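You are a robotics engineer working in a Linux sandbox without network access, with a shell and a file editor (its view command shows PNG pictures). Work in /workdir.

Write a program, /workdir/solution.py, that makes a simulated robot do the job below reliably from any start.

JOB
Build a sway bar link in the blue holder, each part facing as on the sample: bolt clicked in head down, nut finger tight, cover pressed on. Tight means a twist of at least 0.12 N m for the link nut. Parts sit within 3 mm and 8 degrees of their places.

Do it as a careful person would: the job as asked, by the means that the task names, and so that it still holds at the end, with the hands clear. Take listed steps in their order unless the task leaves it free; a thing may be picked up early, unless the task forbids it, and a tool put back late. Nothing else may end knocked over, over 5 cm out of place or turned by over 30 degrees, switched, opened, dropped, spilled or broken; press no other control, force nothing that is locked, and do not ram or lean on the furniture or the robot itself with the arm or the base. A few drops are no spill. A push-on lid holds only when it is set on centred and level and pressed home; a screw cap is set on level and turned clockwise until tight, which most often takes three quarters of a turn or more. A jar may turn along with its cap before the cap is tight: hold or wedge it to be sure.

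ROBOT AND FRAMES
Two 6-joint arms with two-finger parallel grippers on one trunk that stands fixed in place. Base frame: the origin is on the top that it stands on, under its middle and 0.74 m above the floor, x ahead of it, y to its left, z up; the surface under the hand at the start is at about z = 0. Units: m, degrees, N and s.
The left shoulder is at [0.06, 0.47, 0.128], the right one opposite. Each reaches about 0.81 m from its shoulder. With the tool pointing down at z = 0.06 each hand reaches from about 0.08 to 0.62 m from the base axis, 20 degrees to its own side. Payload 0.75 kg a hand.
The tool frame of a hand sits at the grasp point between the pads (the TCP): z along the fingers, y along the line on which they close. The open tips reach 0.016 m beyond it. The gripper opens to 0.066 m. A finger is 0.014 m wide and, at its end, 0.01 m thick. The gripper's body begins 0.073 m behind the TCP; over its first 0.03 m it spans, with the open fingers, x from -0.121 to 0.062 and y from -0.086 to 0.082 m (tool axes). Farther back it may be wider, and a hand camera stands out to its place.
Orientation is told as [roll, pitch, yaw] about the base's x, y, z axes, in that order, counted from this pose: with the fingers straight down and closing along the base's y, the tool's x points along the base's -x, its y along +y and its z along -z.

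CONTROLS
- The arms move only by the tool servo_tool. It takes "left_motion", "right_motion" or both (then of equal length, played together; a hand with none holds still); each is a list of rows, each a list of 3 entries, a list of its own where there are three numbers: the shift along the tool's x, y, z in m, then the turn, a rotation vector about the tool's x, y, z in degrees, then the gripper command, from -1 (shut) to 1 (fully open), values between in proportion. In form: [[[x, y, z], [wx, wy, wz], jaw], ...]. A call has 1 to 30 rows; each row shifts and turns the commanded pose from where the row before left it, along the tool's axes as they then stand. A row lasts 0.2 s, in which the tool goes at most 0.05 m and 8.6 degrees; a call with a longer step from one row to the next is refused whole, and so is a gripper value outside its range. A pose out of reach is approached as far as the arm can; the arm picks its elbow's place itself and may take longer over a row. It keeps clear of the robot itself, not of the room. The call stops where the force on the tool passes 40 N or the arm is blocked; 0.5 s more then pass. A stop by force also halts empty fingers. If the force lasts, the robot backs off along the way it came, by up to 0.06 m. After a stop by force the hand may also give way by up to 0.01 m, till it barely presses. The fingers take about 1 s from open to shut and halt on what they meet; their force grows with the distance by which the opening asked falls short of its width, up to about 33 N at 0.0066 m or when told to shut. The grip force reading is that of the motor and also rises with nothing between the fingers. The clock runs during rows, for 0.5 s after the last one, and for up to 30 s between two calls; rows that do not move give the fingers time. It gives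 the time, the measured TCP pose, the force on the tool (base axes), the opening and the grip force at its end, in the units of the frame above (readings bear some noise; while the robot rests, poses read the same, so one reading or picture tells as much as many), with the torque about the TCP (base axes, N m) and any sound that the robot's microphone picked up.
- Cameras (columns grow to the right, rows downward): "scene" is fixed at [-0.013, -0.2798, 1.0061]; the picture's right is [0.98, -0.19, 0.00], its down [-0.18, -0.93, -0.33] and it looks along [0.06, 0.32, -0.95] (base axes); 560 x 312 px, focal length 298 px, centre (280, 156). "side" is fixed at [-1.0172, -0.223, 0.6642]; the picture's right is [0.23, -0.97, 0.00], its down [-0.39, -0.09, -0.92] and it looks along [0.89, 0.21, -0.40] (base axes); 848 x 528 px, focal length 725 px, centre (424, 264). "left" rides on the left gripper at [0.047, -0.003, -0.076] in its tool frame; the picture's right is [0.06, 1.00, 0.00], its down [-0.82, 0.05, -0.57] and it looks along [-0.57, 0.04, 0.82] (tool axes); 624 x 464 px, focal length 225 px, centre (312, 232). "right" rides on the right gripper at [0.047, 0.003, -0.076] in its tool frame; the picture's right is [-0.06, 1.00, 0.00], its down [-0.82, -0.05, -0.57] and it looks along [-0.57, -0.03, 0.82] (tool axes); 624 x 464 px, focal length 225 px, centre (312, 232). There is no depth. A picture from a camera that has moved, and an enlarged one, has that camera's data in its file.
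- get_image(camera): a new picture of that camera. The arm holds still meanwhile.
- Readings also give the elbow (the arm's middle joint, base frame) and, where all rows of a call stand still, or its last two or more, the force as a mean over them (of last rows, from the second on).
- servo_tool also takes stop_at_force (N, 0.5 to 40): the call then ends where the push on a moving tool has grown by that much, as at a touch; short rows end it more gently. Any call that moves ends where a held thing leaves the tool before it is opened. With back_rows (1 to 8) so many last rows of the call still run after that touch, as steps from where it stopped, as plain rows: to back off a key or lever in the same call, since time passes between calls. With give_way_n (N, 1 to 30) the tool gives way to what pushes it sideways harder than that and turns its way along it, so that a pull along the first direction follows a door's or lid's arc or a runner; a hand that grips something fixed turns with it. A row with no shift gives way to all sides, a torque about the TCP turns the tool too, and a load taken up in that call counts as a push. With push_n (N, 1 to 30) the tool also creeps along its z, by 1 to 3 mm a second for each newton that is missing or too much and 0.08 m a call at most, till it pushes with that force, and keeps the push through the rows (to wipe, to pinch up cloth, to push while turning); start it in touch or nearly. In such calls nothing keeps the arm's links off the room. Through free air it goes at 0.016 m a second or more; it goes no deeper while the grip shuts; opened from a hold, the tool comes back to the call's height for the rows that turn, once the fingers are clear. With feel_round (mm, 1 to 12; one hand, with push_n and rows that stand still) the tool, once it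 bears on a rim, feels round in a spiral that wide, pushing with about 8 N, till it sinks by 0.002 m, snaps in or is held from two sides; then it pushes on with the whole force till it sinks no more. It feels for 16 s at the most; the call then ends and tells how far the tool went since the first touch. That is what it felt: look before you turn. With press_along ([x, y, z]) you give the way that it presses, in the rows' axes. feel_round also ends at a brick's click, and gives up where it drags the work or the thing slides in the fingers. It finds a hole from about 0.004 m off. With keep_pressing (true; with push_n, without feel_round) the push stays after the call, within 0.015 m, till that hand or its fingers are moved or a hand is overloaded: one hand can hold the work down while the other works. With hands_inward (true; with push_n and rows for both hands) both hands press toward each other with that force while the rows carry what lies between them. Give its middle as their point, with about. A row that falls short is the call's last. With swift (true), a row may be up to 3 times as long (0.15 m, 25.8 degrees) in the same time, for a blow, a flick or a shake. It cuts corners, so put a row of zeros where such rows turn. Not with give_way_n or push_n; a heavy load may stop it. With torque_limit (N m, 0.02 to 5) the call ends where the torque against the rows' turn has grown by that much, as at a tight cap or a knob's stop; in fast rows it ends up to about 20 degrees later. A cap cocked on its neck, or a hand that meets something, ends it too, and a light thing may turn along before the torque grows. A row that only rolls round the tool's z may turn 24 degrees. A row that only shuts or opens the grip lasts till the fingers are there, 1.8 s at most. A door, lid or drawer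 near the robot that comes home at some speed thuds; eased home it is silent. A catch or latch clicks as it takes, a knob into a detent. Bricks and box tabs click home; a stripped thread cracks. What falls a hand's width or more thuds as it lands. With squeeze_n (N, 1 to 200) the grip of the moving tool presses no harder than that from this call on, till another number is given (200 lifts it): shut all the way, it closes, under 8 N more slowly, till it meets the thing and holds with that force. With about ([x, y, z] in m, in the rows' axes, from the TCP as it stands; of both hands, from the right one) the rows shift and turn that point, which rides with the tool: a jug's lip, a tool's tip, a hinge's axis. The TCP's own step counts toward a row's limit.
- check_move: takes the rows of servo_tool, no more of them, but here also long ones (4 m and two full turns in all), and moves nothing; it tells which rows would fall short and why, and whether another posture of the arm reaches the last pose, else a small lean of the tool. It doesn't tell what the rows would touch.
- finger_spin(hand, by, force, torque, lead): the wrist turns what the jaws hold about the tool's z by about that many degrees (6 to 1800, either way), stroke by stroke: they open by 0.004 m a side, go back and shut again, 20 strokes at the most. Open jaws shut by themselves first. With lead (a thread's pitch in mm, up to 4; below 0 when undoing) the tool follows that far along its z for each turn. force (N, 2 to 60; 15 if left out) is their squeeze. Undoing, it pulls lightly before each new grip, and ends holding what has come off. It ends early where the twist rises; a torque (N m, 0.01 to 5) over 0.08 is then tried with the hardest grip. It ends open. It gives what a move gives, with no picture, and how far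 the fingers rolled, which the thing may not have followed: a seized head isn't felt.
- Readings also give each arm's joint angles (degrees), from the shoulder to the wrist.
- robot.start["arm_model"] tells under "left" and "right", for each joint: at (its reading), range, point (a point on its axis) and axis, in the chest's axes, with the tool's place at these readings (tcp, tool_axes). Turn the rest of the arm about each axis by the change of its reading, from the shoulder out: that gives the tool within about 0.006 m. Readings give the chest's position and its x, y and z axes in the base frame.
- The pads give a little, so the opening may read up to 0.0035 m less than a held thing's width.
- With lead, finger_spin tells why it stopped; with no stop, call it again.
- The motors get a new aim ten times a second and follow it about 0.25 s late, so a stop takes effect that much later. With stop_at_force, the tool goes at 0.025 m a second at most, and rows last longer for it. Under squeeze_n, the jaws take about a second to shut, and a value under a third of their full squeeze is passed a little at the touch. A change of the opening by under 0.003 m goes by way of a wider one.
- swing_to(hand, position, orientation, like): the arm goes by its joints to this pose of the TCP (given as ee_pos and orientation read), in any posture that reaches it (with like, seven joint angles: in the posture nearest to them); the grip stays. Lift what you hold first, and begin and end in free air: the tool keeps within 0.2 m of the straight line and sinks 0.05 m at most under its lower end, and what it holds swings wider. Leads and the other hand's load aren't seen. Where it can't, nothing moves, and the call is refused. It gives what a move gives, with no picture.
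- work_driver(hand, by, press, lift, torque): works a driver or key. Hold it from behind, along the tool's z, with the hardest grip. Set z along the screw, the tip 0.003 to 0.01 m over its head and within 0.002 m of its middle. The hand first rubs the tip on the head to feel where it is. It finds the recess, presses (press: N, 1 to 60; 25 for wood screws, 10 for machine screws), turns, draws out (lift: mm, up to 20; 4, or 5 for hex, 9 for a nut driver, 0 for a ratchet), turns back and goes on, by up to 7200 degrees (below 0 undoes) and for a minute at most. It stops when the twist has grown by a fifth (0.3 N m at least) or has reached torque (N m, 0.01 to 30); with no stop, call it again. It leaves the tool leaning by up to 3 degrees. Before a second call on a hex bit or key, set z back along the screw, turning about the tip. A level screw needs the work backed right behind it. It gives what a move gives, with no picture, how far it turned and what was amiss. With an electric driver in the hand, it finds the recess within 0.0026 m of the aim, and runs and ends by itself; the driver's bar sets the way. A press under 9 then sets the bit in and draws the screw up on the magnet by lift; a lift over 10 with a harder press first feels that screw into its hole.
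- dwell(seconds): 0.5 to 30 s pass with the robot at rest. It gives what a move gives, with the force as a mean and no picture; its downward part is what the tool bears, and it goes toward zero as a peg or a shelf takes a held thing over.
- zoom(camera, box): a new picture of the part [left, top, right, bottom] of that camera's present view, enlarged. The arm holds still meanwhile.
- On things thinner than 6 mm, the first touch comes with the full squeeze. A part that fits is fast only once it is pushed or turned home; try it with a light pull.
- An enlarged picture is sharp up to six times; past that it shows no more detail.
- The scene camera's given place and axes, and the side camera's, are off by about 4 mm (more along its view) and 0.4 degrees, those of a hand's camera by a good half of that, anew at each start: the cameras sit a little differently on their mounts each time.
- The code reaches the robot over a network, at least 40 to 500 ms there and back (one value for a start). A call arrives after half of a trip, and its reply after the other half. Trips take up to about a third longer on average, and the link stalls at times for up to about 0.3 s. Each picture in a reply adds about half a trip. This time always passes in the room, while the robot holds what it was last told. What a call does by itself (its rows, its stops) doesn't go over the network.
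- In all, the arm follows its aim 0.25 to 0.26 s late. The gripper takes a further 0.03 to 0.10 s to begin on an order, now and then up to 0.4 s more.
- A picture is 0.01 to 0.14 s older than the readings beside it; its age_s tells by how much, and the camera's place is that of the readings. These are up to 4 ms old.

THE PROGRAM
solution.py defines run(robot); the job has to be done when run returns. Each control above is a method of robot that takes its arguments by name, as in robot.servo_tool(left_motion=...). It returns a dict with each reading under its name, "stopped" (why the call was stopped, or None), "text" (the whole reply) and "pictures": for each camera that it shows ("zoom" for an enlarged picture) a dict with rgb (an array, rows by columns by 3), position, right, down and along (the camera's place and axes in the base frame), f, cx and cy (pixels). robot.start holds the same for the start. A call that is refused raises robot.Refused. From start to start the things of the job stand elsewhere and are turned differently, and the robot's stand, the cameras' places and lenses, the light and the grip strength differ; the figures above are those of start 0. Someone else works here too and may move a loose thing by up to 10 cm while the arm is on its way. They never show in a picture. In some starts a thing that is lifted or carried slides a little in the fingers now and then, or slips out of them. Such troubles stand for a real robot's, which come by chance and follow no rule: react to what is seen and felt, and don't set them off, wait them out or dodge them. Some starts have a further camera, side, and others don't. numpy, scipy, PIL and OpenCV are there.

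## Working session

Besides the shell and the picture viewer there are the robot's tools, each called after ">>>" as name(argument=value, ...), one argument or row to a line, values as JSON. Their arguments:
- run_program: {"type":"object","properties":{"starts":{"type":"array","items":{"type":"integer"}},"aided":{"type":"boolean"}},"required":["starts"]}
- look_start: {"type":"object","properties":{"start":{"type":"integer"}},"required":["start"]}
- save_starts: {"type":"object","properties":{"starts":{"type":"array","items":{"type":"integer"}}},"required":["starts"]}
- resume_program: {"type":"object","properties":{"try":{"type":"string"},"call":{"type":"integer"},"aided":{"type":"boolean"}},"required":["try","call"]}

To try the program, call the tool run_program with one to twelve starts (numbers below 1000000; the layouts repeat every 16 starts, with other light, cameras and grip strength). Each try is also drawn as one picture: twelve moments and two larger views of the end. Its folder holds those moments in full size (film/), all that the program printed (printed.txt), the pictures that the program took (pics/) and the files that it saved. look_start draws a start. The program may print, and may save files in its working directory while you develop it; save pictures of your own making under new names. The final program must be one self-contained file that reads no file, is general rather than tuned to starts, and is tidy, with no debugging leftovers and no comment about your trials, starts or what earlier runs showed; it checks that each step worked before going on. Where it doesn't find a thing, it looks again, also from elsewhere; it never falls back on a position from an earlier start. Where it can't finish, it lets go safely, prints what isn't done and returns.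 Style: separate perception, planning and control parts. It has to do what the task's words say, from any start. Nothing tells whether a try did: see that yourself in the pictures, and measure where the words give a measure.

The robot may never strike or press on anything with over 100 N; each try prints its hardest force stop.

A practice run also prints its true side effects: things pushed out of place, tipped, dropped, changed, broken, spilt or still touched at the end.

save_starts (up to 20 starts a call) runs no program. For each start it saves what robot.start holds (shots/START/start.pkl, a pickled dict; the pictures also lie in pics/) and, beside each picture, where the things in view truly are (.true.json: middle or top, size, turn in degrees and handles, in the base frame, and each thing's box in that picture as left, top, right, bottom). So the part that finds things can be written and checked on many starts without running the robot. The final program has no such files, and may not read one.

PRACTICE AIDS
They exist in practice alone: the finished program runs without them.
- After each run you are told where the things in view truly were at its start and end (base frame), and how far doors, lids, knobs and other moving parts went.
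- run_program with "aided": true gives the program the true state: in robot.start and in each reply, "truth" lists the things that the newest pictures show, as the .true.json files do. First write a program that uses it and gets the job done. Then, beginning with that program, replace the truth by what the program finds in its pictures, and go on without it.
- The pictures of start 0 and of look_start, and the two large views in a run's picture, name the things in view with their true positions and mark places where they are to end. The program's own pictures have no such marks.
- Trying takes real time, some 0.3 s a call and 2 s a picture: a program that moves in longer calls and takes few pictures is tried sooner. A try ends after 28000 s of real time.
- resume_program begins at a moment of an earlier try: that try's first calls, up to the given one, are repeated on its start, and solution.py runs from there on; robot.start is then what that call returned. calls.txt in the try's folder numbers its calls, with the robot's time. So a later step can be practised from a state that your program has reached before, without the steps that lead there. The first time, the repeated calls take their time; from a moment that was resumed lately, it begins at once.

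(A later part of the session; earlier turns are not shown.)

```bash
cd /workdir; cat src/k_hand.py
```

```text
# ======================================================================
# Control: one arm
# ======================================================================

SHOULDER_ONLY = np.eye(6)[1]


class Link:
    """Passes calls on to the robot, and keeps what its microphone picks up."""

    def __init__(self, robot):
        self.robot, self.start, self.sounds = robot, robot.start, []

    def __call__(self, control, **arguments):
        try:
            reply = getattr(self.robot, control)(**arguments)
        except self.robot.Refused as refusal:
            raise Stuck(f"{control} was refused: {refusal}") from None
        for line in reply["text"].splitlines():
            if line.startswith("heard:"):
                self.sounds += re.findall(r"[a-z]+", line[6:])
                note('HEARD', line)
        return reply

    def latched(self, since=0):
        """Whether the last catch that was heard, from a count of sounds on, snapped in rather than popped out."""
        return [sound for sound in self.sounds[since:] if sound in ("snap", "pop")][-1:] == ["snap"]


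class Hand:
    """Moves one arm by true poses, allowing for the lag that weight and friction leave in its joints."""

    def __init__(self, link, side, calibration):
        self.link, self.side, self.calibration = link, side, calibration
        self.jaw, self.load, self.drift, self.adrift = 1.0, None, np.zeros(6), False
        self.read(link.start)
        self.aim = self.q + self.lag(self.q, 0)

    def read(self, reply):
        self.q = self.calibration.joints(reply, self.side)
        self.width = float(reply[self.side + "_width"])
        self.posture = [float(angle) for angle in reply[self.side + "_joint angles"]]
        self.force = np.array(reply[self.side + "_force"], float)  #D
        self.torque = np.array(reply[self.side + "_wrist_torque"], float)  #D
        return reply

    @property
    def pose(self):
        return self.calibration.tool(self.side, self.q)

    @property
    def true_joints(self):
        return self.q + self.calibration.slip(self.side)

    @property
    def parked(self):
        return norm(self.pose.p - PARKED[self.side].p) < 0.05

    @property
    def holds(self):
        return self.load is not None and self.width > self.load.kind.width - 5 * MM

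    @property
    def opening(self):
        return (self.jaw + 1) / 2 * FULL_WIDTH

    def read_joints(self, pose):
        q = joints_for(self.side, pose)
        if q is None:
            raise Stuck(f"a pose lies beyond the {self.side} arm's reach")
        return q - self.calibration.slip(self.side)

    @staticmethod
    def play(q):
        """Half the range of commands over which friction holds each joint."""
        return np.array([0.15, 0.3 + 2.05 * wrist_radius(q), 0.45, 0.15, 0.2, 0.15]) * DEG

    def lag(self, q, way):
        """Command less reading at which each joint slips forward (way 1), slips back (-1) or holds best (0)."""
        sag = np.array([0, 3.4 * wrist_radius(q) - 0.2, 0.38, 0, 0, 0]) * DEG
        return self.drift + way * self.play(q) - sag

    def holding(self):
        """The ways that keep each joint safely at rest for the least change of its command."""
        play = self.play(self.q)
        safe = np.maximum(1 - 0.7 * DEG / play, 0)
        return np.clip((self.aim - self.q - self.lag(self.q, 0)) / play, -safe, safe)

    def learn_drift(self, before, way):
        """After a move in free air, correct the lag by where the joints came to rest."""
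        play, strain = self.play(self.q), self.aim - self.q - self.lag(self.q, 0)
        slipped = ((self.q - before) * way > 0.06 * DEG) & (np.abs(way) == 1)
        surplus = strain - np.where(slipped, way * play, np.clip(strain, -play, play))
        self.drift = np.clip(self.drift + 0.4 * surplus, -1.5 * DEG, 1.5 * DEG)

    def rows(self, joints):
        """The servo's rows that lead from each posture to the next."""
        poses = [tool_at(self.side, q) for q in joints]
        moves = [a.inv * b for a, b in zip(poses, poses[1:])]
        return [[move.p.tolist(), (rotvec(move.R) / DEG).tolist(), self.jaw] for move in moves]

    def may_reach(self, poses):
        """Whether the robot lets the tool go through some poses, which it does not close to its own body."""
        goals = [self.read_joints(pose) for pose in poses]
        for goal in goals:
            rows = self.rows([*np.linspace(self.aim, goals[0], 8), goal])
            if re.search(rf"\b{len(rows)} \(", self.link("check_move", **{self.side + "_motion": rows})["text"]):
                note('barred', tool_at(self.side, goal).p * 1000, goal / DEG)
                return False
        return True

    def drive(self, aims, step=0.04, rest=0, **options):
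        """Take the commanded joints through the aims, then stand still for so many rows."""
        joints = [self.aim]
        for aim in aims:
            last = joints[-1]
            shift, turn = 5 * np.linalg.norm([row[:2] for row in self.rows(np.linspace(last, aim, 6))], axis=2).max(0)
            count = max(stride(last, aim) / step, shift / step, turn / 7, np.abs(aim - last).max() / (7 * DEG))
            joints += list(np.linspace(last, aim, int(count) + 2)[1:])
        joints += [joints[-1]] * rest
        while len(joints) > 1:
            rows = self.rows(joints[:31])
            reply = self.read(self.link("servo_tool", **{self.side + "_motion": rows}, **options))
            if reply["stopped"] or "out of reach" in reply["text"]:
                note('STOPPED', brief(reply))
                self.aim, self.adrift = self.q + self.lag(self.q, 0), True
                raise Halted(f"the {self.side} arm was stopped: {reply['stopped'] or 'out of reach'}")
            joints = joints[len(rows):]
            self.aim = joints[0]

    def anchor(self):
        """In free air, set the commanded pose to a known one."""
        self.drift, self.adrift = np.zeros(6), False
        self.aim = self.q + self.lag(self.q, 0)
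        pose = tool_at(self.side, self.aim).moved(-self.calibration.footing[self.side])
        angles = Rotation.from_matrix(pose.R @ DOWN).as_euler("xyz", degrees=True)
        self.read(self.link("swing_to", hand=self.side, position=pose.p.tolist(), orientation=angles.tolist(),
                            like=self.posture))

    def through(self, joints, step, free=True):
        """Go through postures as they are read, each joint led by the lag that its way of turning calls for."""
        aims, way = [], None
        for a, b in zip(joints, joints[1:]):
            last, way = way, np.clip((b - a) * LEVERS / (0.1 * stride(a, b) + 1e-9), -1, 1)
            if last is None or np.abs(way - last).max() > 0.7:
                aims.append(a + self.lag(a, way))
            aims.append(b + self.lag(b, way))
        self.drive(aims, step)
        if free:
            self.learn_drift(joints[-2], way)

    def follow(self, path):
        """Go along true joint waypoints."""
        self.through([q - self.calibration.slip(self.side) for q in path], 0.04)

    def slide(self, goal, step=0.01, free=True):
        """Go straight to a pose."""
        start = self.pose
        shares = np.linspace(0, 1, int(norm(goal.p - start.p) / 0.015) + 2)
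        self.through([self.read_joints(start.toward(goal, share)) for share in shares], step, free)

    def open(self, width, rest=3, **options):
        self.set_opening(width)
        self.drive([], rest=rest, **options)

    def set_opening(self, width):
        """Have the fingers go to a width during the next move."""
        self.jaw = float(np.clip(2 * width / FULL_WIDTH - 1, -1, 1))

    def nudge(self, turn, rest=0):
        """Slowly turn some joints and hold the others; returns the way that each was led."""
        way = np.where(turn != 0, np.sign(turn), self.holding())
        self.drive([self.q + turn + self.lag(self.q, way)], 0.004, rest)
        return way

    def relax(self):
        """Command what keeps every joint where it is."""
        self.nudge(np.zeros(6))

    def raised(self, goal, height, point=(0, 0, 0)):
        """The pose from which the shoulder alone lowers a point of the tool by a height into the goal."""
        q = self.read_joints(goal) + self.calibration.slip(self.side)
        return tool_at(self.side, q + SHOULDER_ONLY * height / joint_slope(self.side, q, point)[2, 1])

    def sink(self, depth, point=(0, 0, 0)):
        """Lower a point of the tool by the shoulder alone; what stops it is pressed by about 1 N for each mm left."""
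        self.nudge(-SHOULDER_ONLY * depth / joint_slope(self.side, self.true_joints, point)[2, 1], rest=1)

    def settle(self, goal, point=(0, 0, 0), within=0.5 * MM, slack=2 * MM, tries=14):
        """Nudge single joints until a point of the tool is at its place in the goal, or within slack of it on the
        shoulder's arc. Returns how many nudges that took."""
        target, drift = self.read_joints(goal), self.drift
        for attempt in range(tries):
            miss, ease = goal(point) - self.pose(point), 1 + attempt / tries
            if norm(miss) > 20 * MM:
                raise Stuck(f"the {self.side} hand does not get where it should")
            slope = joint_slope(self.side, self.true_joints, point)
            turn = np.zeros(6)
            turn[[1, 3, 4]] = np.linalg.solve(slope[:, [1, 3, 4]], miss)
            lean = angle_between(tool_at(self.side, self.true_joints + turn).axis, goal.axis)
            aside = norm(slope[:2, 3:5] @ turn[3:5])
            spin = (goal.minus(self.pose)[3:]) @ goal.axis
            if aside < within * ease and abs(miss[2]) < slack * ease and lean < 1.5 * DEG * ease and abs(spin) < 2 * DEG:
                note('settled', attempt, miss * 1000, round(aside * 1000, 2), goal.minus(self.pose)[3:] / DEG, 'drift', (self.drift - drift) / DEG, self.drift / DEG)
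                return attempt
            if lean > 1.3 * DEG * ease:
                turn = target - self.q
            turn[5] = spin * (abs(spin) > 1.2 * DEG)
            worth = np.abs(turn) * np.r_[np.linalg.norm(slope, axis=0)[:5], 1]
            turn *= worth > np.array([within, 0.7 * slack, within, 0.5 * within, 0.5 * within, 0])
            before = self.q
            self.learn_drift(before, self.nudge(turn))
            note('   nudge', miss * 1000, turn / DEG, (self.q - before) / DEG, self.drift / DEG)
        note('UNSETTLED', (goal(point) - self.pose(point)) * 1000, goal.minus(self.pose)[3:] / DEG, 'drift', (self.drift - drift) / DEG, self.drift / DEG)
        return tries

    def rise(self, height):
        """Go straight up, from wherever the arm may be in touch."""
        self.slide(self.pose.moved(height * UP), free=False)
        if self.adrift:
            self.anchor()

    def roll(self, angle):
        """Turn the wrist alone to an angle."""
        self.drive([np.r_[self.aim[:5], angle]])

    def twist(self, angle, torque):
        """Turn the wrist by an angle against a thread; returns whether the torque (N m) ended that."""
        try:
            self.drive([self.aim + angle * np.eye(6)[5]], torque_limit=torque)
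        except Halted as halt:
            note('twist', halt, self.q[5] / DEG, self.torque, self.width)
            if "torque" not in str(halt):
                raise
            return True
        return False
```

```bash
cd /workdir; cat src/j_plan.py
```

```text
# ======================================================================
# Planning: the steps of the job
# ======================================================================

BOLT_TOP, NUT_HEIGHT, THREAD_PITCH = 0.186, 0.1773, 1.5 * MM


def bolt_end(point):
    return Pose(None, flat(point) + (BOLT_TOP - BOLT_END.high[2]) * UP)


class Step:
    """A part's place on the link: the way that its axis faces and the height (mm) of its middle. Its mouth, so far
    up from its middle, meets what it goes into or onto at the height of the entry."""

    def __init__(self, kind, facing, height, entry=BOLT_TOP / MM, mouth=None):
        self.kind, self.facing, self.height, self.entry = kind, facing, height * MM, entry * MM
        self.mouth = -kind.half if mouth is None else mouth * MM

    def target(self, point):
        """The shape at the top of the link that the part is aimed at, and its pose over a point."""
        return (NUT.shape, Pose(None, flat(point) + NUT_HEIGHT * UP)) if self.kind is COVER else (BOLT_END, bolt_end(point))

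    @property
    def headroom(self):
        """How far the mouth has to be over the entry for the whole part to be higher than the bolt's tip."""
        return 0.0 if self.kind is BOLT else BOLT_TOP - self.entry + self.mouth + self.kind.half

    def ups(self, pose):
        """The ends of a part at a pose that may point up on the link."""
        return [pose.axis, -pose.axis] if self.kind.two_ended else [self.facing * pose.axis]

    def up_in_hand(self, pose):
        return min(self.ups(pose), key=lambda up: up[2])

    def tilt(self, pose):
        return min(angle_between(up, UP) for up in self.ups(pose))

    def seat(self, holder):
        return Pose(holder.R @ (FLIPPED if self.facing < 0 else rot_z(30 * DEG)), holder.p + self.height * UP)


STEPS = [Step(BOLT, 1, 104, entry=29),
         Step(WASHER, 1, 32.6), Step(BUSHING, 1, 41.2), Step(BUSHING, -1, 61.4), Step(WASHER, -1, 70, mouth=1.5),
         Step(SPACER, 1, 101),
         Step(WASHER, 1, 132), Step(BUSHING, 1, 140.7), Step(BUSHING, -1, 161), Step(WASHER, -1, 169.7, mouth=1.5),
         Step(NUT, 1, NUT_HEIGHT / MM), Step(COVER, 1, 181.7, entry=181.3)]


def first_step(kind):
    return next(step for step in STEPS if step.kind is kind)


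# ======================================================================
# Planning: where the hands go
# ======================================================================

PARKED = {side: Pose(grip_axes(0), (0.27, SHOULDER[side][1], 0.28)) for side in SIDES}
YAWS = np.arange(-180, 180, 10) * DEG
PAD_X = 2 * MM
HOLDS = {WASHER: (0, 6), BUSHING: (0, 7), SPACER: (-8, 8), BOLT: (40, 8), NUT: (0, 2.5), COVER: (0, 4)}
LEANS = [np.array(group) * DEG for group in ((10,), (0, 20, -15, 30, -30), (40, -40, 50, -50, 60, -60))]
LOOKOUT_STANDS = [(0.03, 0), (0, 0), (0.06, 0), (0.03, 0.04), (0.03, -0.03), (0.1, 0), (0, 0.08), (0, 0.03, 25), (0, 0.03, 40)]
TABLE_PITCHES = np.array([-35, 55]) * DEG


class Stuck(Exception):
    """A step of the job cannot be done as things stand."""


class Halted(Stuck):
    """A move was cut short."""


def other_side(side):
    return SIDES[side == "left"]


def waist_toward(side, point):
    way = point - SHOULDER[side]
    return float(np.arctan2(way[1], way[0]))


def strain(q):
    """How awkward a posture is: with the wrist wound up or straight, or the arm stretched."""
    return (q[5] / 2.2) ** 2 + q[3] ** 2 + 0.3 / q[4] + 0.15 / (q[2] - 18 * DEG)


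def nut_grasp(nut, yaw):
    """The pose, turned by about yaw, that has the fingers on two flats of the nut on the bolt."""
    return Pose(grip_axes(yaw + wrap(nut.yaw + 30 * DEG - yaw, 60 * DEG)), nut.p + (TIP_Z - 2 * MM) * UP)


def is_mountable(load):
    """Whether a load is held across its axis and, if it is the nut, on two flats and square to the wrist's axis."""
    if load.kind is NUT:
        return abs(load.pose.axis[2]) > np.cos(8 * DEG) and abs(wrap(load.pose.yaw - 30 * DEG, 60 * DEG)) < 15 * DEG
    return abs(load.pose.axis[1]) < 0.7


def search_spiral(sight_line):
    """Shifts at which to try for a hole; they reach farther along a level line of sight, as a camera judges depth poorly."""
    along = unit(flat(sight_line))
    axes = np.column_stack([-along * (1 + 2.5 * (along @ unit(sight_line)) ** 4), np.cross(UP, along), UP])
    return [axes @ (0.32 * MM * np.sqrt(k) * heading(2.4 * (k - 1))) for k in range(12)]


def lowest(balls):
    return float((balls[:, 2] - balls[:, 3]).min())


class Grasp:
    """How a hand takes a part: the fingertips reach by bite past a point that lies so far up the part's axis."""

    def __init__(self, side, part, up, R, clearance):
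        self.side, self.part, self.up, self.R, self.clearance = side, part, up, R, clearance
        self.along, self.bite = (x * MM for x in HOLDS[part.kind])
        self.by_ends, self.cost = abs(up @ R[:, 1]) > 0.9, np.inf
        self.width = 2 * part.kind.half if self.by_ends else part.kind.width
        self.hold = (self.bite + 2.5 * MM) * UP if self.by_ends else self.along * up

    @property
    def pinch(self):
        return np.array([0 if self.part.kind is NUT else PAD_X, 0, TIP_Z - self.bite])

    @property
    def tool(self):
        return Pose(self.R, self.part.pose.p + self.hold - self.R @ self.pinch)

    @property
    def load(self):
        return Part(self.part.kind, self.tool.inv * self.part.pose, 0.0)

    @property
    def opening(self):
        return self.width + 2 * self.clearance

    @property
    def hover(self):
        """How far back the hand waits, with its fingertips short of the part, before it closes in."""
        behind = self.bite + (self.part.kind.half - self.along) * abs(self.up @ self.R[:, 2])
        return max(45 * MM, behind + 15 * MM)

    def backed(self, distance):
        return self.tool.moved(-distance * self.R[:, 2])

    def clear_floor(self, floor):
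        tips = self.tool([(x, y * self.opening / 2, TIP_Z) for x in (-3.5 * MM, 8 * MM) for y in (-1, 1)])
        self.bite -= max(0.0, floor + 1.8 * MM - tips[:, 2].min()) / max(-self.R[2, 2], 0.3)

    def rate(self, space):
        """Whether the way in is free; if so, set a cost that grows as room gets scarce and the posture awkward."""
        way = [self.backed(d) for d in (0, 8 * MM, 20 * MM, self.hover)]
        if self.bite > 1.4 * MM and space.gap(way) > 0:
            tall = Space(space.side, [b for b in space.blocks if b.name not in FLOORS], space.balls)
            room = min(tall.gap([self.backed(d) for d in (0, 12 * MM)]), 14 * MM) + 0.8 * self.clearance
            self.cost = (20 * MM - room) / (5 * MM) + strain(space.reach(self.tool)) + 6 * abs(self.R[2, 1])
            self.cost += max(0.0, 20 * MM - space.leeways(way).min()) / (6 * MM)
            self.cost += max(0.0, 3 * MM - self.bite) / MM
            if self.part.kind is SPACER:
                sight_line = self.tool(HAND_CAMERA[self.side]) - self.part.pose.p
                self.cost += 3 * max(0.0, 1 - angle_between(sight_line, self.up) / (16 * DEG))
        return self.cost < np.inf


class Offer:
    """How a hand presents its load for a step: upright, with the tool turned by about yaw and the mouth at a place."""

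    def __init__(self, load, step, holder, yaw):
        self.load, self.step, self.seat, self.yaw = load, step, step.seat(holder), yaw
        self.place, self.cost = holder.p + step.entry * UP, np.inf

    @property
    def mouth(self):
        return self.load.pose.p + self.step.mouth * self.step.up_in_hand(self.load.pose)

    def tool(self, height=0.0):
        R = grip_axes(self.yaw)
        R = turn_onto(R @ self.step.up_in_hand(self.load.pose), UP) @ R
        if self.step.kind is BOLT:
            R = rot_z(wrap(self.seat.yaw - Pose(R @ self.load.pose.R).yaw, 60 * DEG)) @ R
        return Pose(R, self.place + height * UP - R @ self.mouth)


class Planner:
    def __init__(self, scene, hands):
        self.scene, self.hands, self.failed_grasps = scene, hands, []

    def balls(self, width, load=None):
        return np.vstack([gripper_balls(width)] + ([load.balls] if load else []))

    def space(self, side, width=None, load=None, but=(), alone=True):
        """The room of an arm whose fingers are so far apart and hold the load; alone, as if the other were parked."""
        far = self.hands[other_side(side)]
        q = joints_for(far.side, PARKED[far.side]) if alone else far.true_joints
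        tool = tool_at(far.side, q)
        arm = [Cloud(placed(self.balls(far.width, far.load), tool), 5 * MM, "other hand"),
               Cloud(arm_balls(far.side, q, tool.p - HAND_LENGTH * tool.axis), 10 * MM, "other arm")]
        width = self.hands[side].width if width is None else width
        return Space(side, self.scene.blocks(but) + arm, self.balls(width, load))

    def route(self, hand, goal, berth=20 * MM, but=()):
        space = self.space(hand.side, max(hand.width, hand.opening), hand.load, but, alone=False)
        target = space.reach(goal)
        path = None if target is None else space.route(hand.true_joints, target, berth)
        if path is None:
            raise Stuck(f"the {hand.side} arm finds no free way")
        return path

    def blindness(self, side, tool, part):
        """How poorly a hand's camera would see a part: the share that is hidden, and more where looks have failed."""
        eye, points = tool(HAND_CAMERA[side]), part.balls[:, :3]
        rays = points[:, None] + np.linspace(0, 1, 40)[:, None] * (eye - points)[:, None]
        hidden = np.zeros(len(points), bool)
        for block in self.scene.screens(part):
            hidden |= (block.distance(rays) < -block.berth).any(1)
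        failed = sum(angle_between(flat(way), flat(eye - part.pose.p)) < 35 * DEG for way in self.scene.failed_looks(part))
        return hidden.mean() + 0.5 * failed

    def lookouts(self, side, point, turn, pitch, distance, berth):
        """Poses from which the hand's camera looks at a point, turned about so far from the arm's own way."""
        space, waist = self.space(side, FULL_WIDTH), waist_toward(side, point)

        def lookout(yaw, back, more, lean=0):
            R = rot_z(waist) @ rot_y(lean * DEG) @ grip_axes(yaw, pitch)
            return Pose(R, point - back * heading(waist) - R[:, 2] * (distance + more))

        for change in np.array([0, 15, -15, 30, -30, 50, -50, 70, -70, 100, -100]) * DEG:
            poses = (lookout(turn + change, *stand) for stand in LOOKOUT_STANDS)
            yield from islice((pose for pose in poses if space.gap([pose]) > berth and space.leeways([pose]) > 15 * MM), 1)

    def choose(self, step):
        """The waiting part that is best turned for a step."""
        def cost(part):
            tilt = step.tilt(part.pose)
            return tilt + 0.4 * len(self.scene.failed_looks(part)) + (0.3 * np.sign(tilt - 1) if part.peg else 0)
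        return min(self.scene.waiting(step.kind), key=cost, default=None)

    def free_grasps(self, side, part, up, orientations, clearances):
        """The grasps of a part, with the tool in any of some orientations, that have a free way in; the best first."""
        floor, found = self.scene.floor(part.pose.p), []
        floor += np.clip(lowest(part.balls) - floor, -1 * MM, 2 * MM)
        for clearance in clearances:
            grasps = [Grasp(side, part, up, R, clearance) for R in orientations if R[2, 2] < -0.45 and abs(R[2, 1]) < 0.45]
            space = self.space(side, grasps[0].opening if grasps else 0, but=[part])
            space.blocks = [b for b in space.blocks if norm(b.pose.p - part.pose.p) < b.reach + 0.5]
            for grasp in grasps:
                grasp.clear_floor(floor)
                if grasp.rate(space):
                    grasp.cost += 3 * self.blindness(side, grasp.backed(grasp.hover), part)
                    found.append(grasp)
        return sorted(found, key=lambda grasp: grasp.cost)

    def grasps(self, side, part, up, leans, nut_turn=60):
        """The free ways to grasp a part across; up is the end of its axis that the tool comes from, but for the lean."""
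        level, turns = rot_z(np.arctan2(up[1], up[0])) @ rot_y(angle_between(up, UP)), YAWS
        if part.kind is NUT:
            level, turns = turn_onto(part.pose.axis, up) @ part.pose.R, np.arange(-150, 181, nut_turn) * DEG
        orientations = [level @ grip_axes(turn, lean) for lean in leans for turn in turns]
        return self.free_grasps(side, part, up, orientations, (7 * MM, 4 * MM))

    def end_grasps(self, side, part, up):
        """The free ways to grasp the lying spacer by its two ends, which serve only to move it."""
        if part.kind is not SPACER or abs(up[2]) > 0.3:
            return []
        orientations = [grip_axes(np.arctan2(up[1], up[0]) + 90 * DEG, lean) for lean in np.arange(-50, 51, 10) * DEG]
        return self.free_grasps(side, part, up, orientations, (5 * MM, 3 * MM, 2 * MM))

    def is_allowed(self, grasp):
        """Whether a grasp has not failed before and, with some room to spare, keeps clear of the arm's own foot."""
        tool, inward = grasp.tool, flat(SHOULDER[grasp.side] - grasp.tool.p)
        if any(norm(tool.p - bad.p) < 10 * MM and norm(tool.minus(bad)[3:]) < 15 * DEG for bad in self.failed_grasps):
            return False
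        return norm(inward) > 0.27 or self.hands[grasp.side].may_reach(
            [grasp.backed(distance).moved(5 * MM * unit(inward)) for distance in (grasp.hover, grasp.hover / 2, -2 * MM)])

    def offer(self, side, load, step):
        """The easiest way for an arm to present a load, if there is one."""
        if not is_mountable(load):
            return None
        space = self.space(side, load.kind.width + 10 * MM)
        offers = [Offer(load, step, self.scene.fixture("holder"), yaw) for yaw in YAWS]
        for offer in offers:
            gap = space.gap([offer.tool(height) for height in (-8 * MM, 0, 10 * MM)])
            if gap > 0:
                offer.cost = strain(space.reach(offer.tool(5 * MM))) + max(0.0, 1 - gap / 0.02)
        best = min(offers, key=lambda offer: offer.cost)
        return best if best.cost < np.inf else None

    def direct_grasp(self, part, step):
        """The best grasp with which a part can be mounted without being set down again."""
        rated = []
        for leans in [(0,)] if part.kind is NUT else LEANS:
            for side, up, lean in product(SIDES, step.ups(part.pose), leans):
                for grasp in islice(filter(self.is_allowed, self.grasps(side, part, up, [lean])), 1):
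                    offer = self.offer(side, grasp.load, step)
                    if offer:
                        rated.append((grasp.cost + offer.cost + abs(lean - 10 * DEG) + self.idle(side), grasp))
            if rated and min(cost for cost, _ in rated) < 4:
                break
        return min(rated, key=lambda pair: pair[0])[1] if rated else None

    def idle(self, side):
        return 0.3 * self.hands[side].parked

    def turning_grasp(self, part, step):
        """The best grasp for setting a part down again, turned as far as can be toward the step's facing."""
        def cost(grasp):
            up = step.up_in_hand(grasp.load.pose)
            left = min(angle_between(grip_axes(0, pitch) @ up, UP) for pitch in np.linspace(*TABLE_PITCHES, 19))
            return grasp.cost + (9 if grasp.by_ends else left / (4 * DEG))
        leans = np.array([0, 15, -15, 25, -25, 35, -35, 45, -45, 55, -55, 75, -75, 90, -90]) * DEG
        grasps = [grasp for side in SIDES for up in (part.pose.axis, -part.pose.axis) if up[2] > -0.5
                  for grasp in self.grasps(side, part, up, leans, nut_turn=30) + self.end_grasps(side, part, up)]
        return next(filter(self.is_allowed, sorted(grasps, key=cost)), None)

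    def lift(self, hand, part):
        """Where a hand takes a part that it has just gripped: straight up, or also out from under the link's rings."""
        space, start = self.space(hand.side, load=hand.load, but=[part]), hand.pose
        space.blocks = [block for block in space.blocks if block.name not in FLOORS]
        outward = unit(flat(part.pose.p - self.scene.fixture("holder").p)) * (part.peg is None)
        goals = [start.moved((35 * MM + part.kind.half / 4) * UP + out * MM * outward) for out in (0, 12, 25)]
        return max(goals, key=lambda goal: min(space.gap([start.toward(goal, share) for share in (0.25, 0.5, 1)]), 5 * MM))

    def in_the_way(self):
        """The loose parts that will be hard to get at once the link stands next to them."""
        return [part for part in self.scene.parts
                if part.peg is None and norm(flat(part.pose.p - self.scene.fixture("holder").p)) < 0.06]

    def free_spots(self):
        """Places on the table with much room around them, the roomiest first."""
        spots = np.array([(x, y, 0.02) for x in np.arange(-0.04, 0.33, 0.02) for y in np.arange(-0.34, 0.35, 0.02)])
        spots = spots[cdist(spots, list(SHOULDER.values())).min(1) > 0.27]
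        room = np.min([block.distance(spots) for block in self.scene.blocks()[1:]], axis=0)
        chosen = []
        for k in np.argsort(-np.minimum(room, 0.09) + 0.03 * np.linalg.norm(spots - (0.18, 0, 0), axis=1)):
            if room[k] > 0.035 and self.scene.on_table(spots[k], 0.06) and all(norm(spots[k] - s) > 0.05 for s in chosen):
                chosen.append(spots[k])
        return [flat(spot) for spot in chosen]

    def settings(self, hand, step):
        """Tool poses that set the load down on a free spot, those that leave it best turned for the step first."""
        load, space = hand.load, self.space(hand.side, min(hand.width + 12 * MM, FULL_WIDTH))
        up, spots = step.up_in_hand(load.pose), self.free_spots()
        for pitch in sorted(np.arange(-50, 81, 5) * DEG, key=lambda a: angle_between(grip_axes(0, a) @ up, UP) + abs(a) / 50):
            tilted = Pose(grip_axes(0, pitch))
            rest = 1 * MM - lowest(placed(load.balls, tilted))
            height = max(rest, 3 * MM - lowest(placed(space.balls, tilted)))
            for spot in spots if height - rest < (30 if load.kind is WASHER else 4) * MM else []:
                tools = [Pose(R, spot + height * UP - flat(R @ load.pose.p)) for R in (grip_axes(a, pitch) for a in YAWS[::2])]
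                tools = [tool for tool in tools if space.gap([tool, tool.moved(0.04 * UP)]) > 2 * MM]
                yield from sorted(tools, key=lambda tool: strain(space.reach(tool)))[:6:2]

    def setting(self, hand, step):
        """A pose for setting the load down, if possible one from which it can be mounted with the next grasp."""
        tools = list(islice(self.settings(hand, step), 8))
        for tool in tools:
            if self.direct_grasp(Part(hand.load.kind, tool * hand.load.pose, 0.0), step):
                return tool
        if not tools:
            raise Stuck(f"there is no room to set the {hand.load.kind.name} down")
        return tools[0]

    def tip_lookout(self, hand, offer, lens):
        """A pose close to an offer's from which the camera sees the bolt's tip past the load."""
        space, wrist = self.space(hand.side, load=hand.load), Pose(None, (0, 0, -HAND_LENGTH))
        shape, end = offer.step.target(offer.place)
        hiders, rated = [hidden_by(hand.load.kind.shape, hand.pose * hand.load.pose)], []
        clear = offer.step.headroom
        for height, swing in product(np.array([7, 14, 24, 36]) * MM, np.array([0, 3, 5, 7, 9, 12, -5]) * DEG):
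            tool = offer.tool(clear + height) * wrist * Pose(rot_y(-swing)) * wrist.inv
            if space.gap([tool.toward(offer.tool(clear + 7 * MM), share) for share in (0, 0.3, 0.6)]) > 4 * MM:
                pose = hand.pose * tool.inv * end
                seen = len(visible_edges(lens, shape, pose, hiders)[0])
                whole = len(shape.edges(pose.inv(lens.pose.p), shape.size / 25)[0])
                rated.append((min(seen / whole, 0.95) - norm(tool.p - offer.tool().p) / 0.1, tool))
        if not rated:
            raise Stuck("the hand's camera cannot be brought to see the bolt's tip")
        return max(rated, key=lambda pair: pair[0])[1]

    def over_link(self, height):
        """The nearer arm, and its pose with the wrist not rolled and the fingertips on the link's axis at a height."""
        point = self.scene.fixture("holder").p + (height + TIP_Z) * UP
        side = min(SIDES, key=lambda side: norm(point - SHOULDER[side]))
        return side, Pose(grip_axes(waist_toward(side, point)), point)

    def way_out(self, hand):
        """How far a hand has to go straight up to be clear of everything."""
        space, heights = self.space(hand.side, load=hand.load), np.arange(0, 0.14, 0.005)
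        gaps = [min(space.gap([hand.pose.moved(height * UP)]), 12 * MM) for height in heights]
        return heights[np.argmax(gaps)]

    def deepest(self, hand, offer):
        """How far below the entry the hand can follow its load down the bolt."""
        space = self.space(hand.side, hand.width)
        wide = self.space(hand.side, hand.width + 12 * MM)
        full = offer.step.entry - offer.step.height - offer.step.mouth - 5 * MM
        depth = min(8 * MM, full)
        while depth < full and min(s.gap([offer.tool(-depth - 7 * MM)]) for s in (space, wide)) > 1 * MM:
            depth += 3 * MM
        return depth
```

```bash
cd /workdir; cat src/l_rig.py src/m_skills.py
```

```text
# ======================================================================
# Control: moving about and looking
# ======================================================================

WORK_AREA = np.array([(x, y, z) for x in (-0.15, 0.40) for y in (-0.42, 0.42) for z in (0, 0.05)]
                     + [(x, y, 0.2) for x in (-0.12, 0.38) for y in (-0.2, 0.2)])
SEARCH_PLACES = [(-0.02, 0.17), (0.2, 0.3), (0.22, 0.08), (0.22, -0.1), (0.2, -0.3), (-0.02, -0.2)]
FAR_LOOKS = [(0, 0, 0.28), (80, 0, 0.23), (-80, 0, 0.23), (0, -20, 0.24), (0, 30, 0.22)]
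NEAR_LOOKS = [(-50, 0, 0.2), (60, 0, 0.12)]


class Rig:
    """The robot with what it knows: it moves its hands clear of things, and looks."""

    def __init__(self, robot):
        self.link = Link(robot)
        self.calibration = Calibration(robot.start)
        self.hands = {side: Hand(self.link, side, self.calibration) for side in SIDES}
        self.eyes = Eyes(self.link, self.calibration, self.hands)
        self.scene = Scene(self.calibration)
        self.planner = Planner(self.scene, self.hands)

    def loaded_hand(self):
        return next((hand for hand in self.hands.values() if hand.load), None)

    def travel(self, hand, goal, berth=20 * MM, but=()):
        self.park(self.hands[other_side(hand.side)])
        hand.follow(self.planner.route(hand, goal, berth, but))

    def come_down(self, hand, goal):
        """Go to a pose close over something by way of a higher one, as a long move may end too low."""
        self.travel(hand, hand.raised(goal, 14 * MM), 15 * MM)
        hand.slide(hand.raised(goal, 2 * MM))
        hand.settle(goal, within=2 * MM, tries=4)

    def park(self, hand):
        if not hand.parked:
            hand.follow(self.planner.route(hand, PARKED[hand.side]))
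            hand.anchor()

    def draw_back(self):
        """Take both hands up and out of the scene camera's view, before anything is known of the table."""
        for side, hand in self.hands.items():
            tucked = joints_for(side, Pose(grip_axes(hand.q[0]), flat(SHOULDER[side]) + 0.33 * heading(hand.q[0]) + 0.3 * UP))
            hand.follow([hand.true_joints, tucked, joints_for(side, PARKED[side])])
            hand.anchor()

    def hiders(self, hand, point, but=()):
        """Tests for what the hand's load and the parts about a point hide."""
        load = [hidden_by(hand.load.kind.shape, hand.pose * hand.load.pose)] if hand.load else []
        return load + self.scene.hiders(point, but)

    def look_at(self, point, pitch, distance, turn=0.0, part=None):
        """Bring a hand's camera to see a point, and the part there, from close by; returns that hand."""
        rated = []
        for side, hand in self.hands.items():
            effort = norm(flat(point - SHOULDER[side])) + 0.3 * self.planner.idle(side) + bool(hand.load)
            poses = self.planner.lookouts(side, point, turn, pitch, distance, 15 * MM)
            for rank, pose in enumerate(poses if part else islice(poses, 1)):
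                blindness = self.planner.blindness(side, pose, part) if part else 0
                rated.append((effort + 0.02 * rank + blindness, hand, pose))
        if not rated:
            raise Stuck("neither hand's camera can be brought to the place")
        _, hand, pose = min(rated, key=lambda entry: entry[0])
        if not hand.load:
            hand.set_opening(FULL_WIDTH)
        self.travel(hand, pose, 15 * MM)
        return hand

    def sight_fingertips(self, hand):
        """Learn how the camera sits on the hand."""
        shape = fingertips(FULL_WIDTH)
        view = self.eyes.at(hand.side, corners(shape, hand.pose), 12 * MM)
        view.blind[:] = False
        tool = self.calibration.tool(hand.side, view.q)
        prior = spread(8 * MM, 0.05 * DEG, 0.5 * DEG, view.pose.axis)
        fit = shaken(view, shape, locate(view, shape, tool, prior, 8 * MM), prior, depth_shakes(view, tool, 0.015))
        note('tips', hand.side, round(fit.score, 2))
        return fit.score > 0.4 and self.calibration.learn(view, fit)

    def sight_fixture(self, hand, name):
        """Learn from a fixture where the hand truly is."""
        shape, pose = FIXTURES[name], self.scene.fixture(name)
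        doubt = self.calibration.doubt(self.eyes.lens(hand.side), name)
        view = self.eyes.at(hand.side, corners(shape, pose), 2.5 * doubt + 4 * MM)
        view.blind |= silhouette(view, POLE, Pose())
        hiders = self.hiders(hand, pose.p, [part for part in self.scene.parts if part.peg]) if doubt < 3 * MM else ()
        fit = fit_fixture(view, shape, self.scene.stocked(name), pose, doubt, hiders)
        taken = fit.score > 0.35 and self.calibration.learn(view, fit, name)
        note('fixture', hand.side, name, 'doubt %.1f score %.2f' % (doubt / MM, fit.score), taken, self.calibration.last[0], self.calibration.last[1] * np.repeat([1000, 1 / DEG], 3))
        return taken

    def sight_from(self, hand, names, turn, pitch, distance):
        """Sight the nearest of some fixtures that the hand can get a look at in this way."""
        shoulder = SHOULDER[hand.side]
        for name in sorted(self.scene.fixtures & names, key=lambda name: norm(self.scene.fixture(name).p - shoulder)):
            for pose in self.planner.lookouts(hand.side, self.scene.fixture(name).p, turn * DEG, pitch * DEG, distance, 20 * MM):
                self.travel(hand, pose)
                return self.sight_fixture(hand, name)
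        return False

    def calibrate(self, hand):
        for looks in (FAR_LOOKS, FAR_LOOKS[:1] + FAR_LOOKS[:0:-1]):
            self.sight_fingertips(hand)
            boards = self.scene.fixtures - {"holder"} or {"holder"}
            taken = sum(self.sight_from(hand, boards, *look) for look in looks)
            self.sight_fingertips(hand)
            if taken >= 3:
                for look in NEAR_LOOKS:
                    self.sight_from(hand, {"holder"}, *look)
                return
            self.calibration.unlearn([s for s in self.calibration.sightings if s.source == hand.side])
        raise Stuck(f"the {hand.side} hand cannot tell where it is")

    def overview(self):
        for hand in self.hands.values():
            self.park(hand)
        return self.eyes.mosaic("scene", WORK_AREA, 0.75 * MM)

    def get_bearings(self):
        """Find the fixtures, learn from them where the hands truly are, and find the parts."""
        view = self.overview()
        self.scene.note_layout(view)
        if not self.scene.fixtures:
            raise Stuck("neither the holder nor a parts board is seen")
        for hand in self.hands.values():
            self.calibrate(hand)
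        self.scene.note_layout(self.calibration.adopt(view))
        self.scene.note_parts(view)
        self.search(layout=True)
        if "holder" not in self.scene.fixtures:
            raise Stuck("the holder is not found")

    def search(self, layout=False):
        """Look with the hands' cameras for the parts that are still missing, or for the rest of the layout too."""
        for x, y in SEARCH_PLACES:
            kinds = [kind for kind in KINDS if self.scene.lacks(kind)]
            if kinds or layout and self.scene.unknown():
                note('search', self.scene.unknown(), x, y)
                hand = self.look_at(np.array([x, y, 0]), -10 * DEG, 0.25 if layout else 0.2)
                around = [(x + dx, y + dy, 0) for dx in (-0.17, 0.17) for dy in (-0.17, 0.17)]
                view = self.eyes.mosaic(hand.side, np.array(around), 0.7 * MM)
                if layout:
                    self.scene.note_layout(view)
                self.scene.note_parts(view, kinds)

    def survey(self):
        """Bring what is known of the table up to date."""
        view = self.overview()
        self.scene.follow_boards(view)
        self.scene.note_layout(view)
        self.scene.note_parts(view)
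        self.search()


# ======================================================================
# Control: taking parts and setting them down
# ======================================================================

FOUND, SURE = 0.3, 0.45


class Handling:
    """Picks parts up, keeps track of them in the hand, and sets them down."""

    def __init__(self, rig):
        self.rig, self.scene, self.eyes, self.planner = rig, rig.scene, rig.eyes, rig.planner

    def missed(self, hand, part):
        """Note that a part is not there for a hand; one on a peg is given up only after some more looks."""
        self.scene.mirages.append((part.kind, part.pose.p, hand.pose(HAND_CAMERA[hand.side])))
        if part.peg is None or len(self.scene.failed_looks(part)) > 1:
            self.scene.forget(part)
        return Stuck(f"a {part.kind.name} is not where it was seen")

    def examine(self, part):
        """Tell from close by how a loose part lies."""
        hand = self.rig.look_at(part.pose.p, 10 * DEG, 0.04 + part.kind.half, part=part)
        view = self.eyes.at(hand.side, corners(part.kind.shape, part.pose), 15 * MM)
        fit = self.scene.study(view, part)
        note('examined', part.kind.name, part.pose.p * 1000, part.pose.axis, '->', fit.pose.p * 1000, fit.pose.axis, [(round(f.score, 2), round(angle_between(f.pose.axis, UP) / DEG)) for f in best_fit.all])
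        if fit.score < FOUND:
            raise self.missed(hand, part)
        part.pose, part.doubt, part.examined = fit.pose, 1.5 * MM, True

    def refit(self, hand, grasp, reach):
        """Fit the part of a grasp in an enlarged picture, near where it is believed to be."""
        part = grasp.part
        kind = part.kind
        shape, target = (BOLT_END, part.pose * BOLT_TIP) if kind is BOLT else (kind.shape, part.pose)
        view = self.eyes.at(hand.side, corners(shape, target), reach + 3 * MM)
        prior = spread((5 * MM, 5 * MM, 1.5 * MM), (1 if kind is BOLT else 4) * DEG, 20 * DEG, target.axis)
        hiders = self.scene.hiders(target.p, [part])
        fit = best_of(locate(view, shape, start, prior, reach, hiders, keep=2) for start in spins(shape, target))
        fit = settled(view, kind, fit, hiders)
        pose = fit.pose * target.inv * part.pose
        note('refit', kind.name, round(fit.score, 2), pose.minus(part.pose) * np.repeat([1000, 1 / DEG], 3), pose.p * 1000)
        if fit.score < FOUND:
            raise self.missed(hand, part)
        if kind is NUT:
            grasp.R = rot_z(wrap(pose.minus(part.pose)[5], 60 * DEG)) @ grasp.R
        part.pose = pose

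    def take(self, grasp):
        hand, part = self.rig.hands[grasp.side], grasp.part
        note('TAKE', part.kind.name, part.peg, grasp.side, 'cost %.1f clearance %.0f bite %.1f' % (grasp.cost, grasp.clearance / MM, grasp.bite / MM), 'axis', grasp.R[:, 2])
        hand.set_opening(grasp.opening)
        self.rig.travel(hand, grasp.backed(grasp.hover))
        self.refit(hand, grasp, 8 * MM)
        above = grasp.bite + 4 * MM + min(part.kind.half - grasp.along, 12 * MM)
        hand.slide(grasp.backed(above))
        self.refit(hand, grasp, 3 * MM)
        hand.settle(grasp.backed(above), grasp.pinch, 1.2 * MM)
        hand.slide(grasp.tool)
        hand.settle(grasp.tool, grasp.pinch, 0.8 * MM, (3 if grasp.by_ends else 0.8) * MM)
        hand.open(0, rest=4)
        note('gripped', round(hand.width * 1000, 1), hand.pose.inv(grasp.tool.p) * 1000)
        if not -4 * MM < hand.width - grasp.width < 3.5 * MM:
            hand.open(grasp.opening)
            raise self.missed(hand, part)
        hand.load = Part(part.kind, hand.pose.inv * part.pose, 0.0)
        hand.load.pose.p[1] = 0
        try:
            hand.slide(self.planner.lift(hand, part))
        finally:
            if hand.holds:
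                self.scene.forget(part)
        self.check_load(hand)

    def check_load(self, hand):
        """Find how the load lies in the fingers; returns by what angle it has turned there."""
        load, kind = hand.load, hand.load.kind
        if not hand.holds:
            raise Stuck(f"the {kind.name} has slipped out of the fingers")
        before = load.pose
        fit = self.sight_bolt(hand) if kind is BOLT else self.sight_load(hand)
        new = hand.pose.inv * fit.pose
        note('load', round(fit.score, 2), new.minus(before) * np.repeat([1000, 1 / DEG], 3), new.p * 1000, new.axis / DEG)
        if fit.score < FOUND:
            raise Stuck(f"the {kind.name} is not seen in the fingers")
        load.pose = new
        return min(angle_between(new.axis, axis) for axis in (before.axis, -before.axis)[:1 + kind.two_ended])

    def sight_load(self, hand):
        """Fit the load where it was; only if it is not clearly there, also as if it had swivelled in the fingers."""
        load, kind = hand.load, hand.load.kind
        hiders = [hidden_by(BOLT.shape, part.pose) for part in self.scene.stack[:1]]
        pose = hand.pose * load.pose
        view = self.eyes.at(hand.side, corners(kind.shape, pose), 6 * MM)
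        fit = fit_held(view, kind.shape, pose, hiders)
        unmoved = norm(fit.pose.p - pose.p) < 1.2 * MM and angle_between(fit.pose.axis, pose.axis) < 2.5 * DEG
        if fit.score < (FOUND if unmoved else SURE):
            pivot = hand.pose * Pose(None, (PAD_X, 0, min(load.pose.p[2], TIP_Z - 4 * MM)))
            swivelled = fit_swivelled(view, kind, pose, pivot, hiders)
            centred = abs(hand.pose.inv(swivelled.pose.p)[1]) < 2 * MM
            note('   unsure', round(fit.score, 2), fit.count, round(swivelled.score, 2), swivelled.count, centred)
            if centred and swivelled.score > fit.score + 0.08 and swivelled.worth() > 1.1 * fit.worth():
                return swivelled
        return fit

    def sight_bolt(self, hand):
        """Fit the held bolt's upper end, which may have slid along its length, and then its head."""
        load = hand.load
        end = hand.pose * load.pose * BOLT_TIP
        view = self.eyes.at(hand.side, corners(BOLT_END, end), 6 * MM)
        fit = fit_held(view, BOLT_END, end)
        if fit.score < SURE:
            slid = [end.moved(-slide * MM * end.axis) for slide in range(-12, 40, 5)]
            view = self.eyes.at(hand.side, np.vstack([corners(BOLT_END, pose) for pose in slid]), 6 * MM)
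            fit = best_of(fit_held(view, BOLT_END, pose) for pose in slid)
        if fit.score > FOUND:
            note('   end', round(fit.score, 2), hand.pose.inv(fit.pose.p) * 1000)
            held = Pose(load.pose.R, hand.pose.inv(fit.pose.p)) * BOLT_TIP.inv
            for reach in (8 * MM, 30 * MM):
                view = self.eyes.at(hand.side, (hand.pose * held)([(0, 0, -0.079)]), 12 * MM + reach)
                fit = fit_head(view, hand.pose * held, reach)
                if fit.score > FOUND:
                    break
        return fit

    def let_go(self, hand):
        if hand.opening == 0:
            hand.open(hand.width + 12 * MM)
        hand.load = None

    def set_down(self, hand, step):
        tool, load = self.planner.setting(hand, step), hand.load
        note('SET DOWN', tool.p * 1000, 'axis', tool.axis, 'tilt', step.tilt(tool * load.pose) / DEG)
        self.rig.travel(hand, tool.moved(0.035 * UP), 12 * MM)
        hand.slide(tool.moved(4 * MM * UP))
        hand.sink(hand.pose(load.pose.p)[2] - tool(load.pose.p)[2] + 3 * MM, load.pose.p)
        hand.relax()
        note('set', (hand.pose(load.pose.p) - tool(load.pose.p)) * 1000, hand.force)
        self.scene.parts.append(Part(load.kind, hand.pose * load.pose, 5 * MM))
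        self.let_go(hand)
        hand.slide(hand.pose.moved(0.04 * UP))
        hand.rise(self.planner.way_out(hand))

    def pick_up(self, part, step, direct=True):
        """Take a part so that it can be mounted or else turned toward that; one that is new is only examined."""
        if not part.examined:
            return self.examine(part)
        grasp = direct and self.planner.direct_grasp(part, step) or self.planner.turning_grasp(part, step)
        if grasp is None:
            part.examined, self.planner.failed_grasps = False, []
            raise Stuck(f"neither hand can get at a {part.kind.name}")
        try:
            self.take(grasp)
        except Stuck:
            self.planner.failed_grasps.append(grasp.tool)
            part.examined = part.peg is not None
            raise

    def make_room(self):
        """Move the loose parts that lie right beside the link's place to free spots."""
        for _ in range(12):
            hand, parts = self.rig.loaded_hand(), self.planner.in_the_way()
            if hand:
                self.set_down(hand, first_step(hand.load.kind))
            elif parts:
                self.pick_up(parts[0], first_step(parts[0].kind), direct=False)

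    def fetch(self, step):
        """Take a part for a step, turning it over first if need be; returns the hand's offer of it."""
        for _ in range(16):
            hand, part = self.rig.loaded_hand(), self.planner.choose(step)
            if hand:
                offer = self.planner.offer(hand.side, hand.load, step)
                if offer:
                    return hand, offer
                self.set_down(hand, step)
            elif part:
                self.pick_up(part, step)
            else:
                raise Stuck(f"no {step.kind.name} is found")
        raise Stuck(f"the {step.kind.name} could not be turned the right way up")
```

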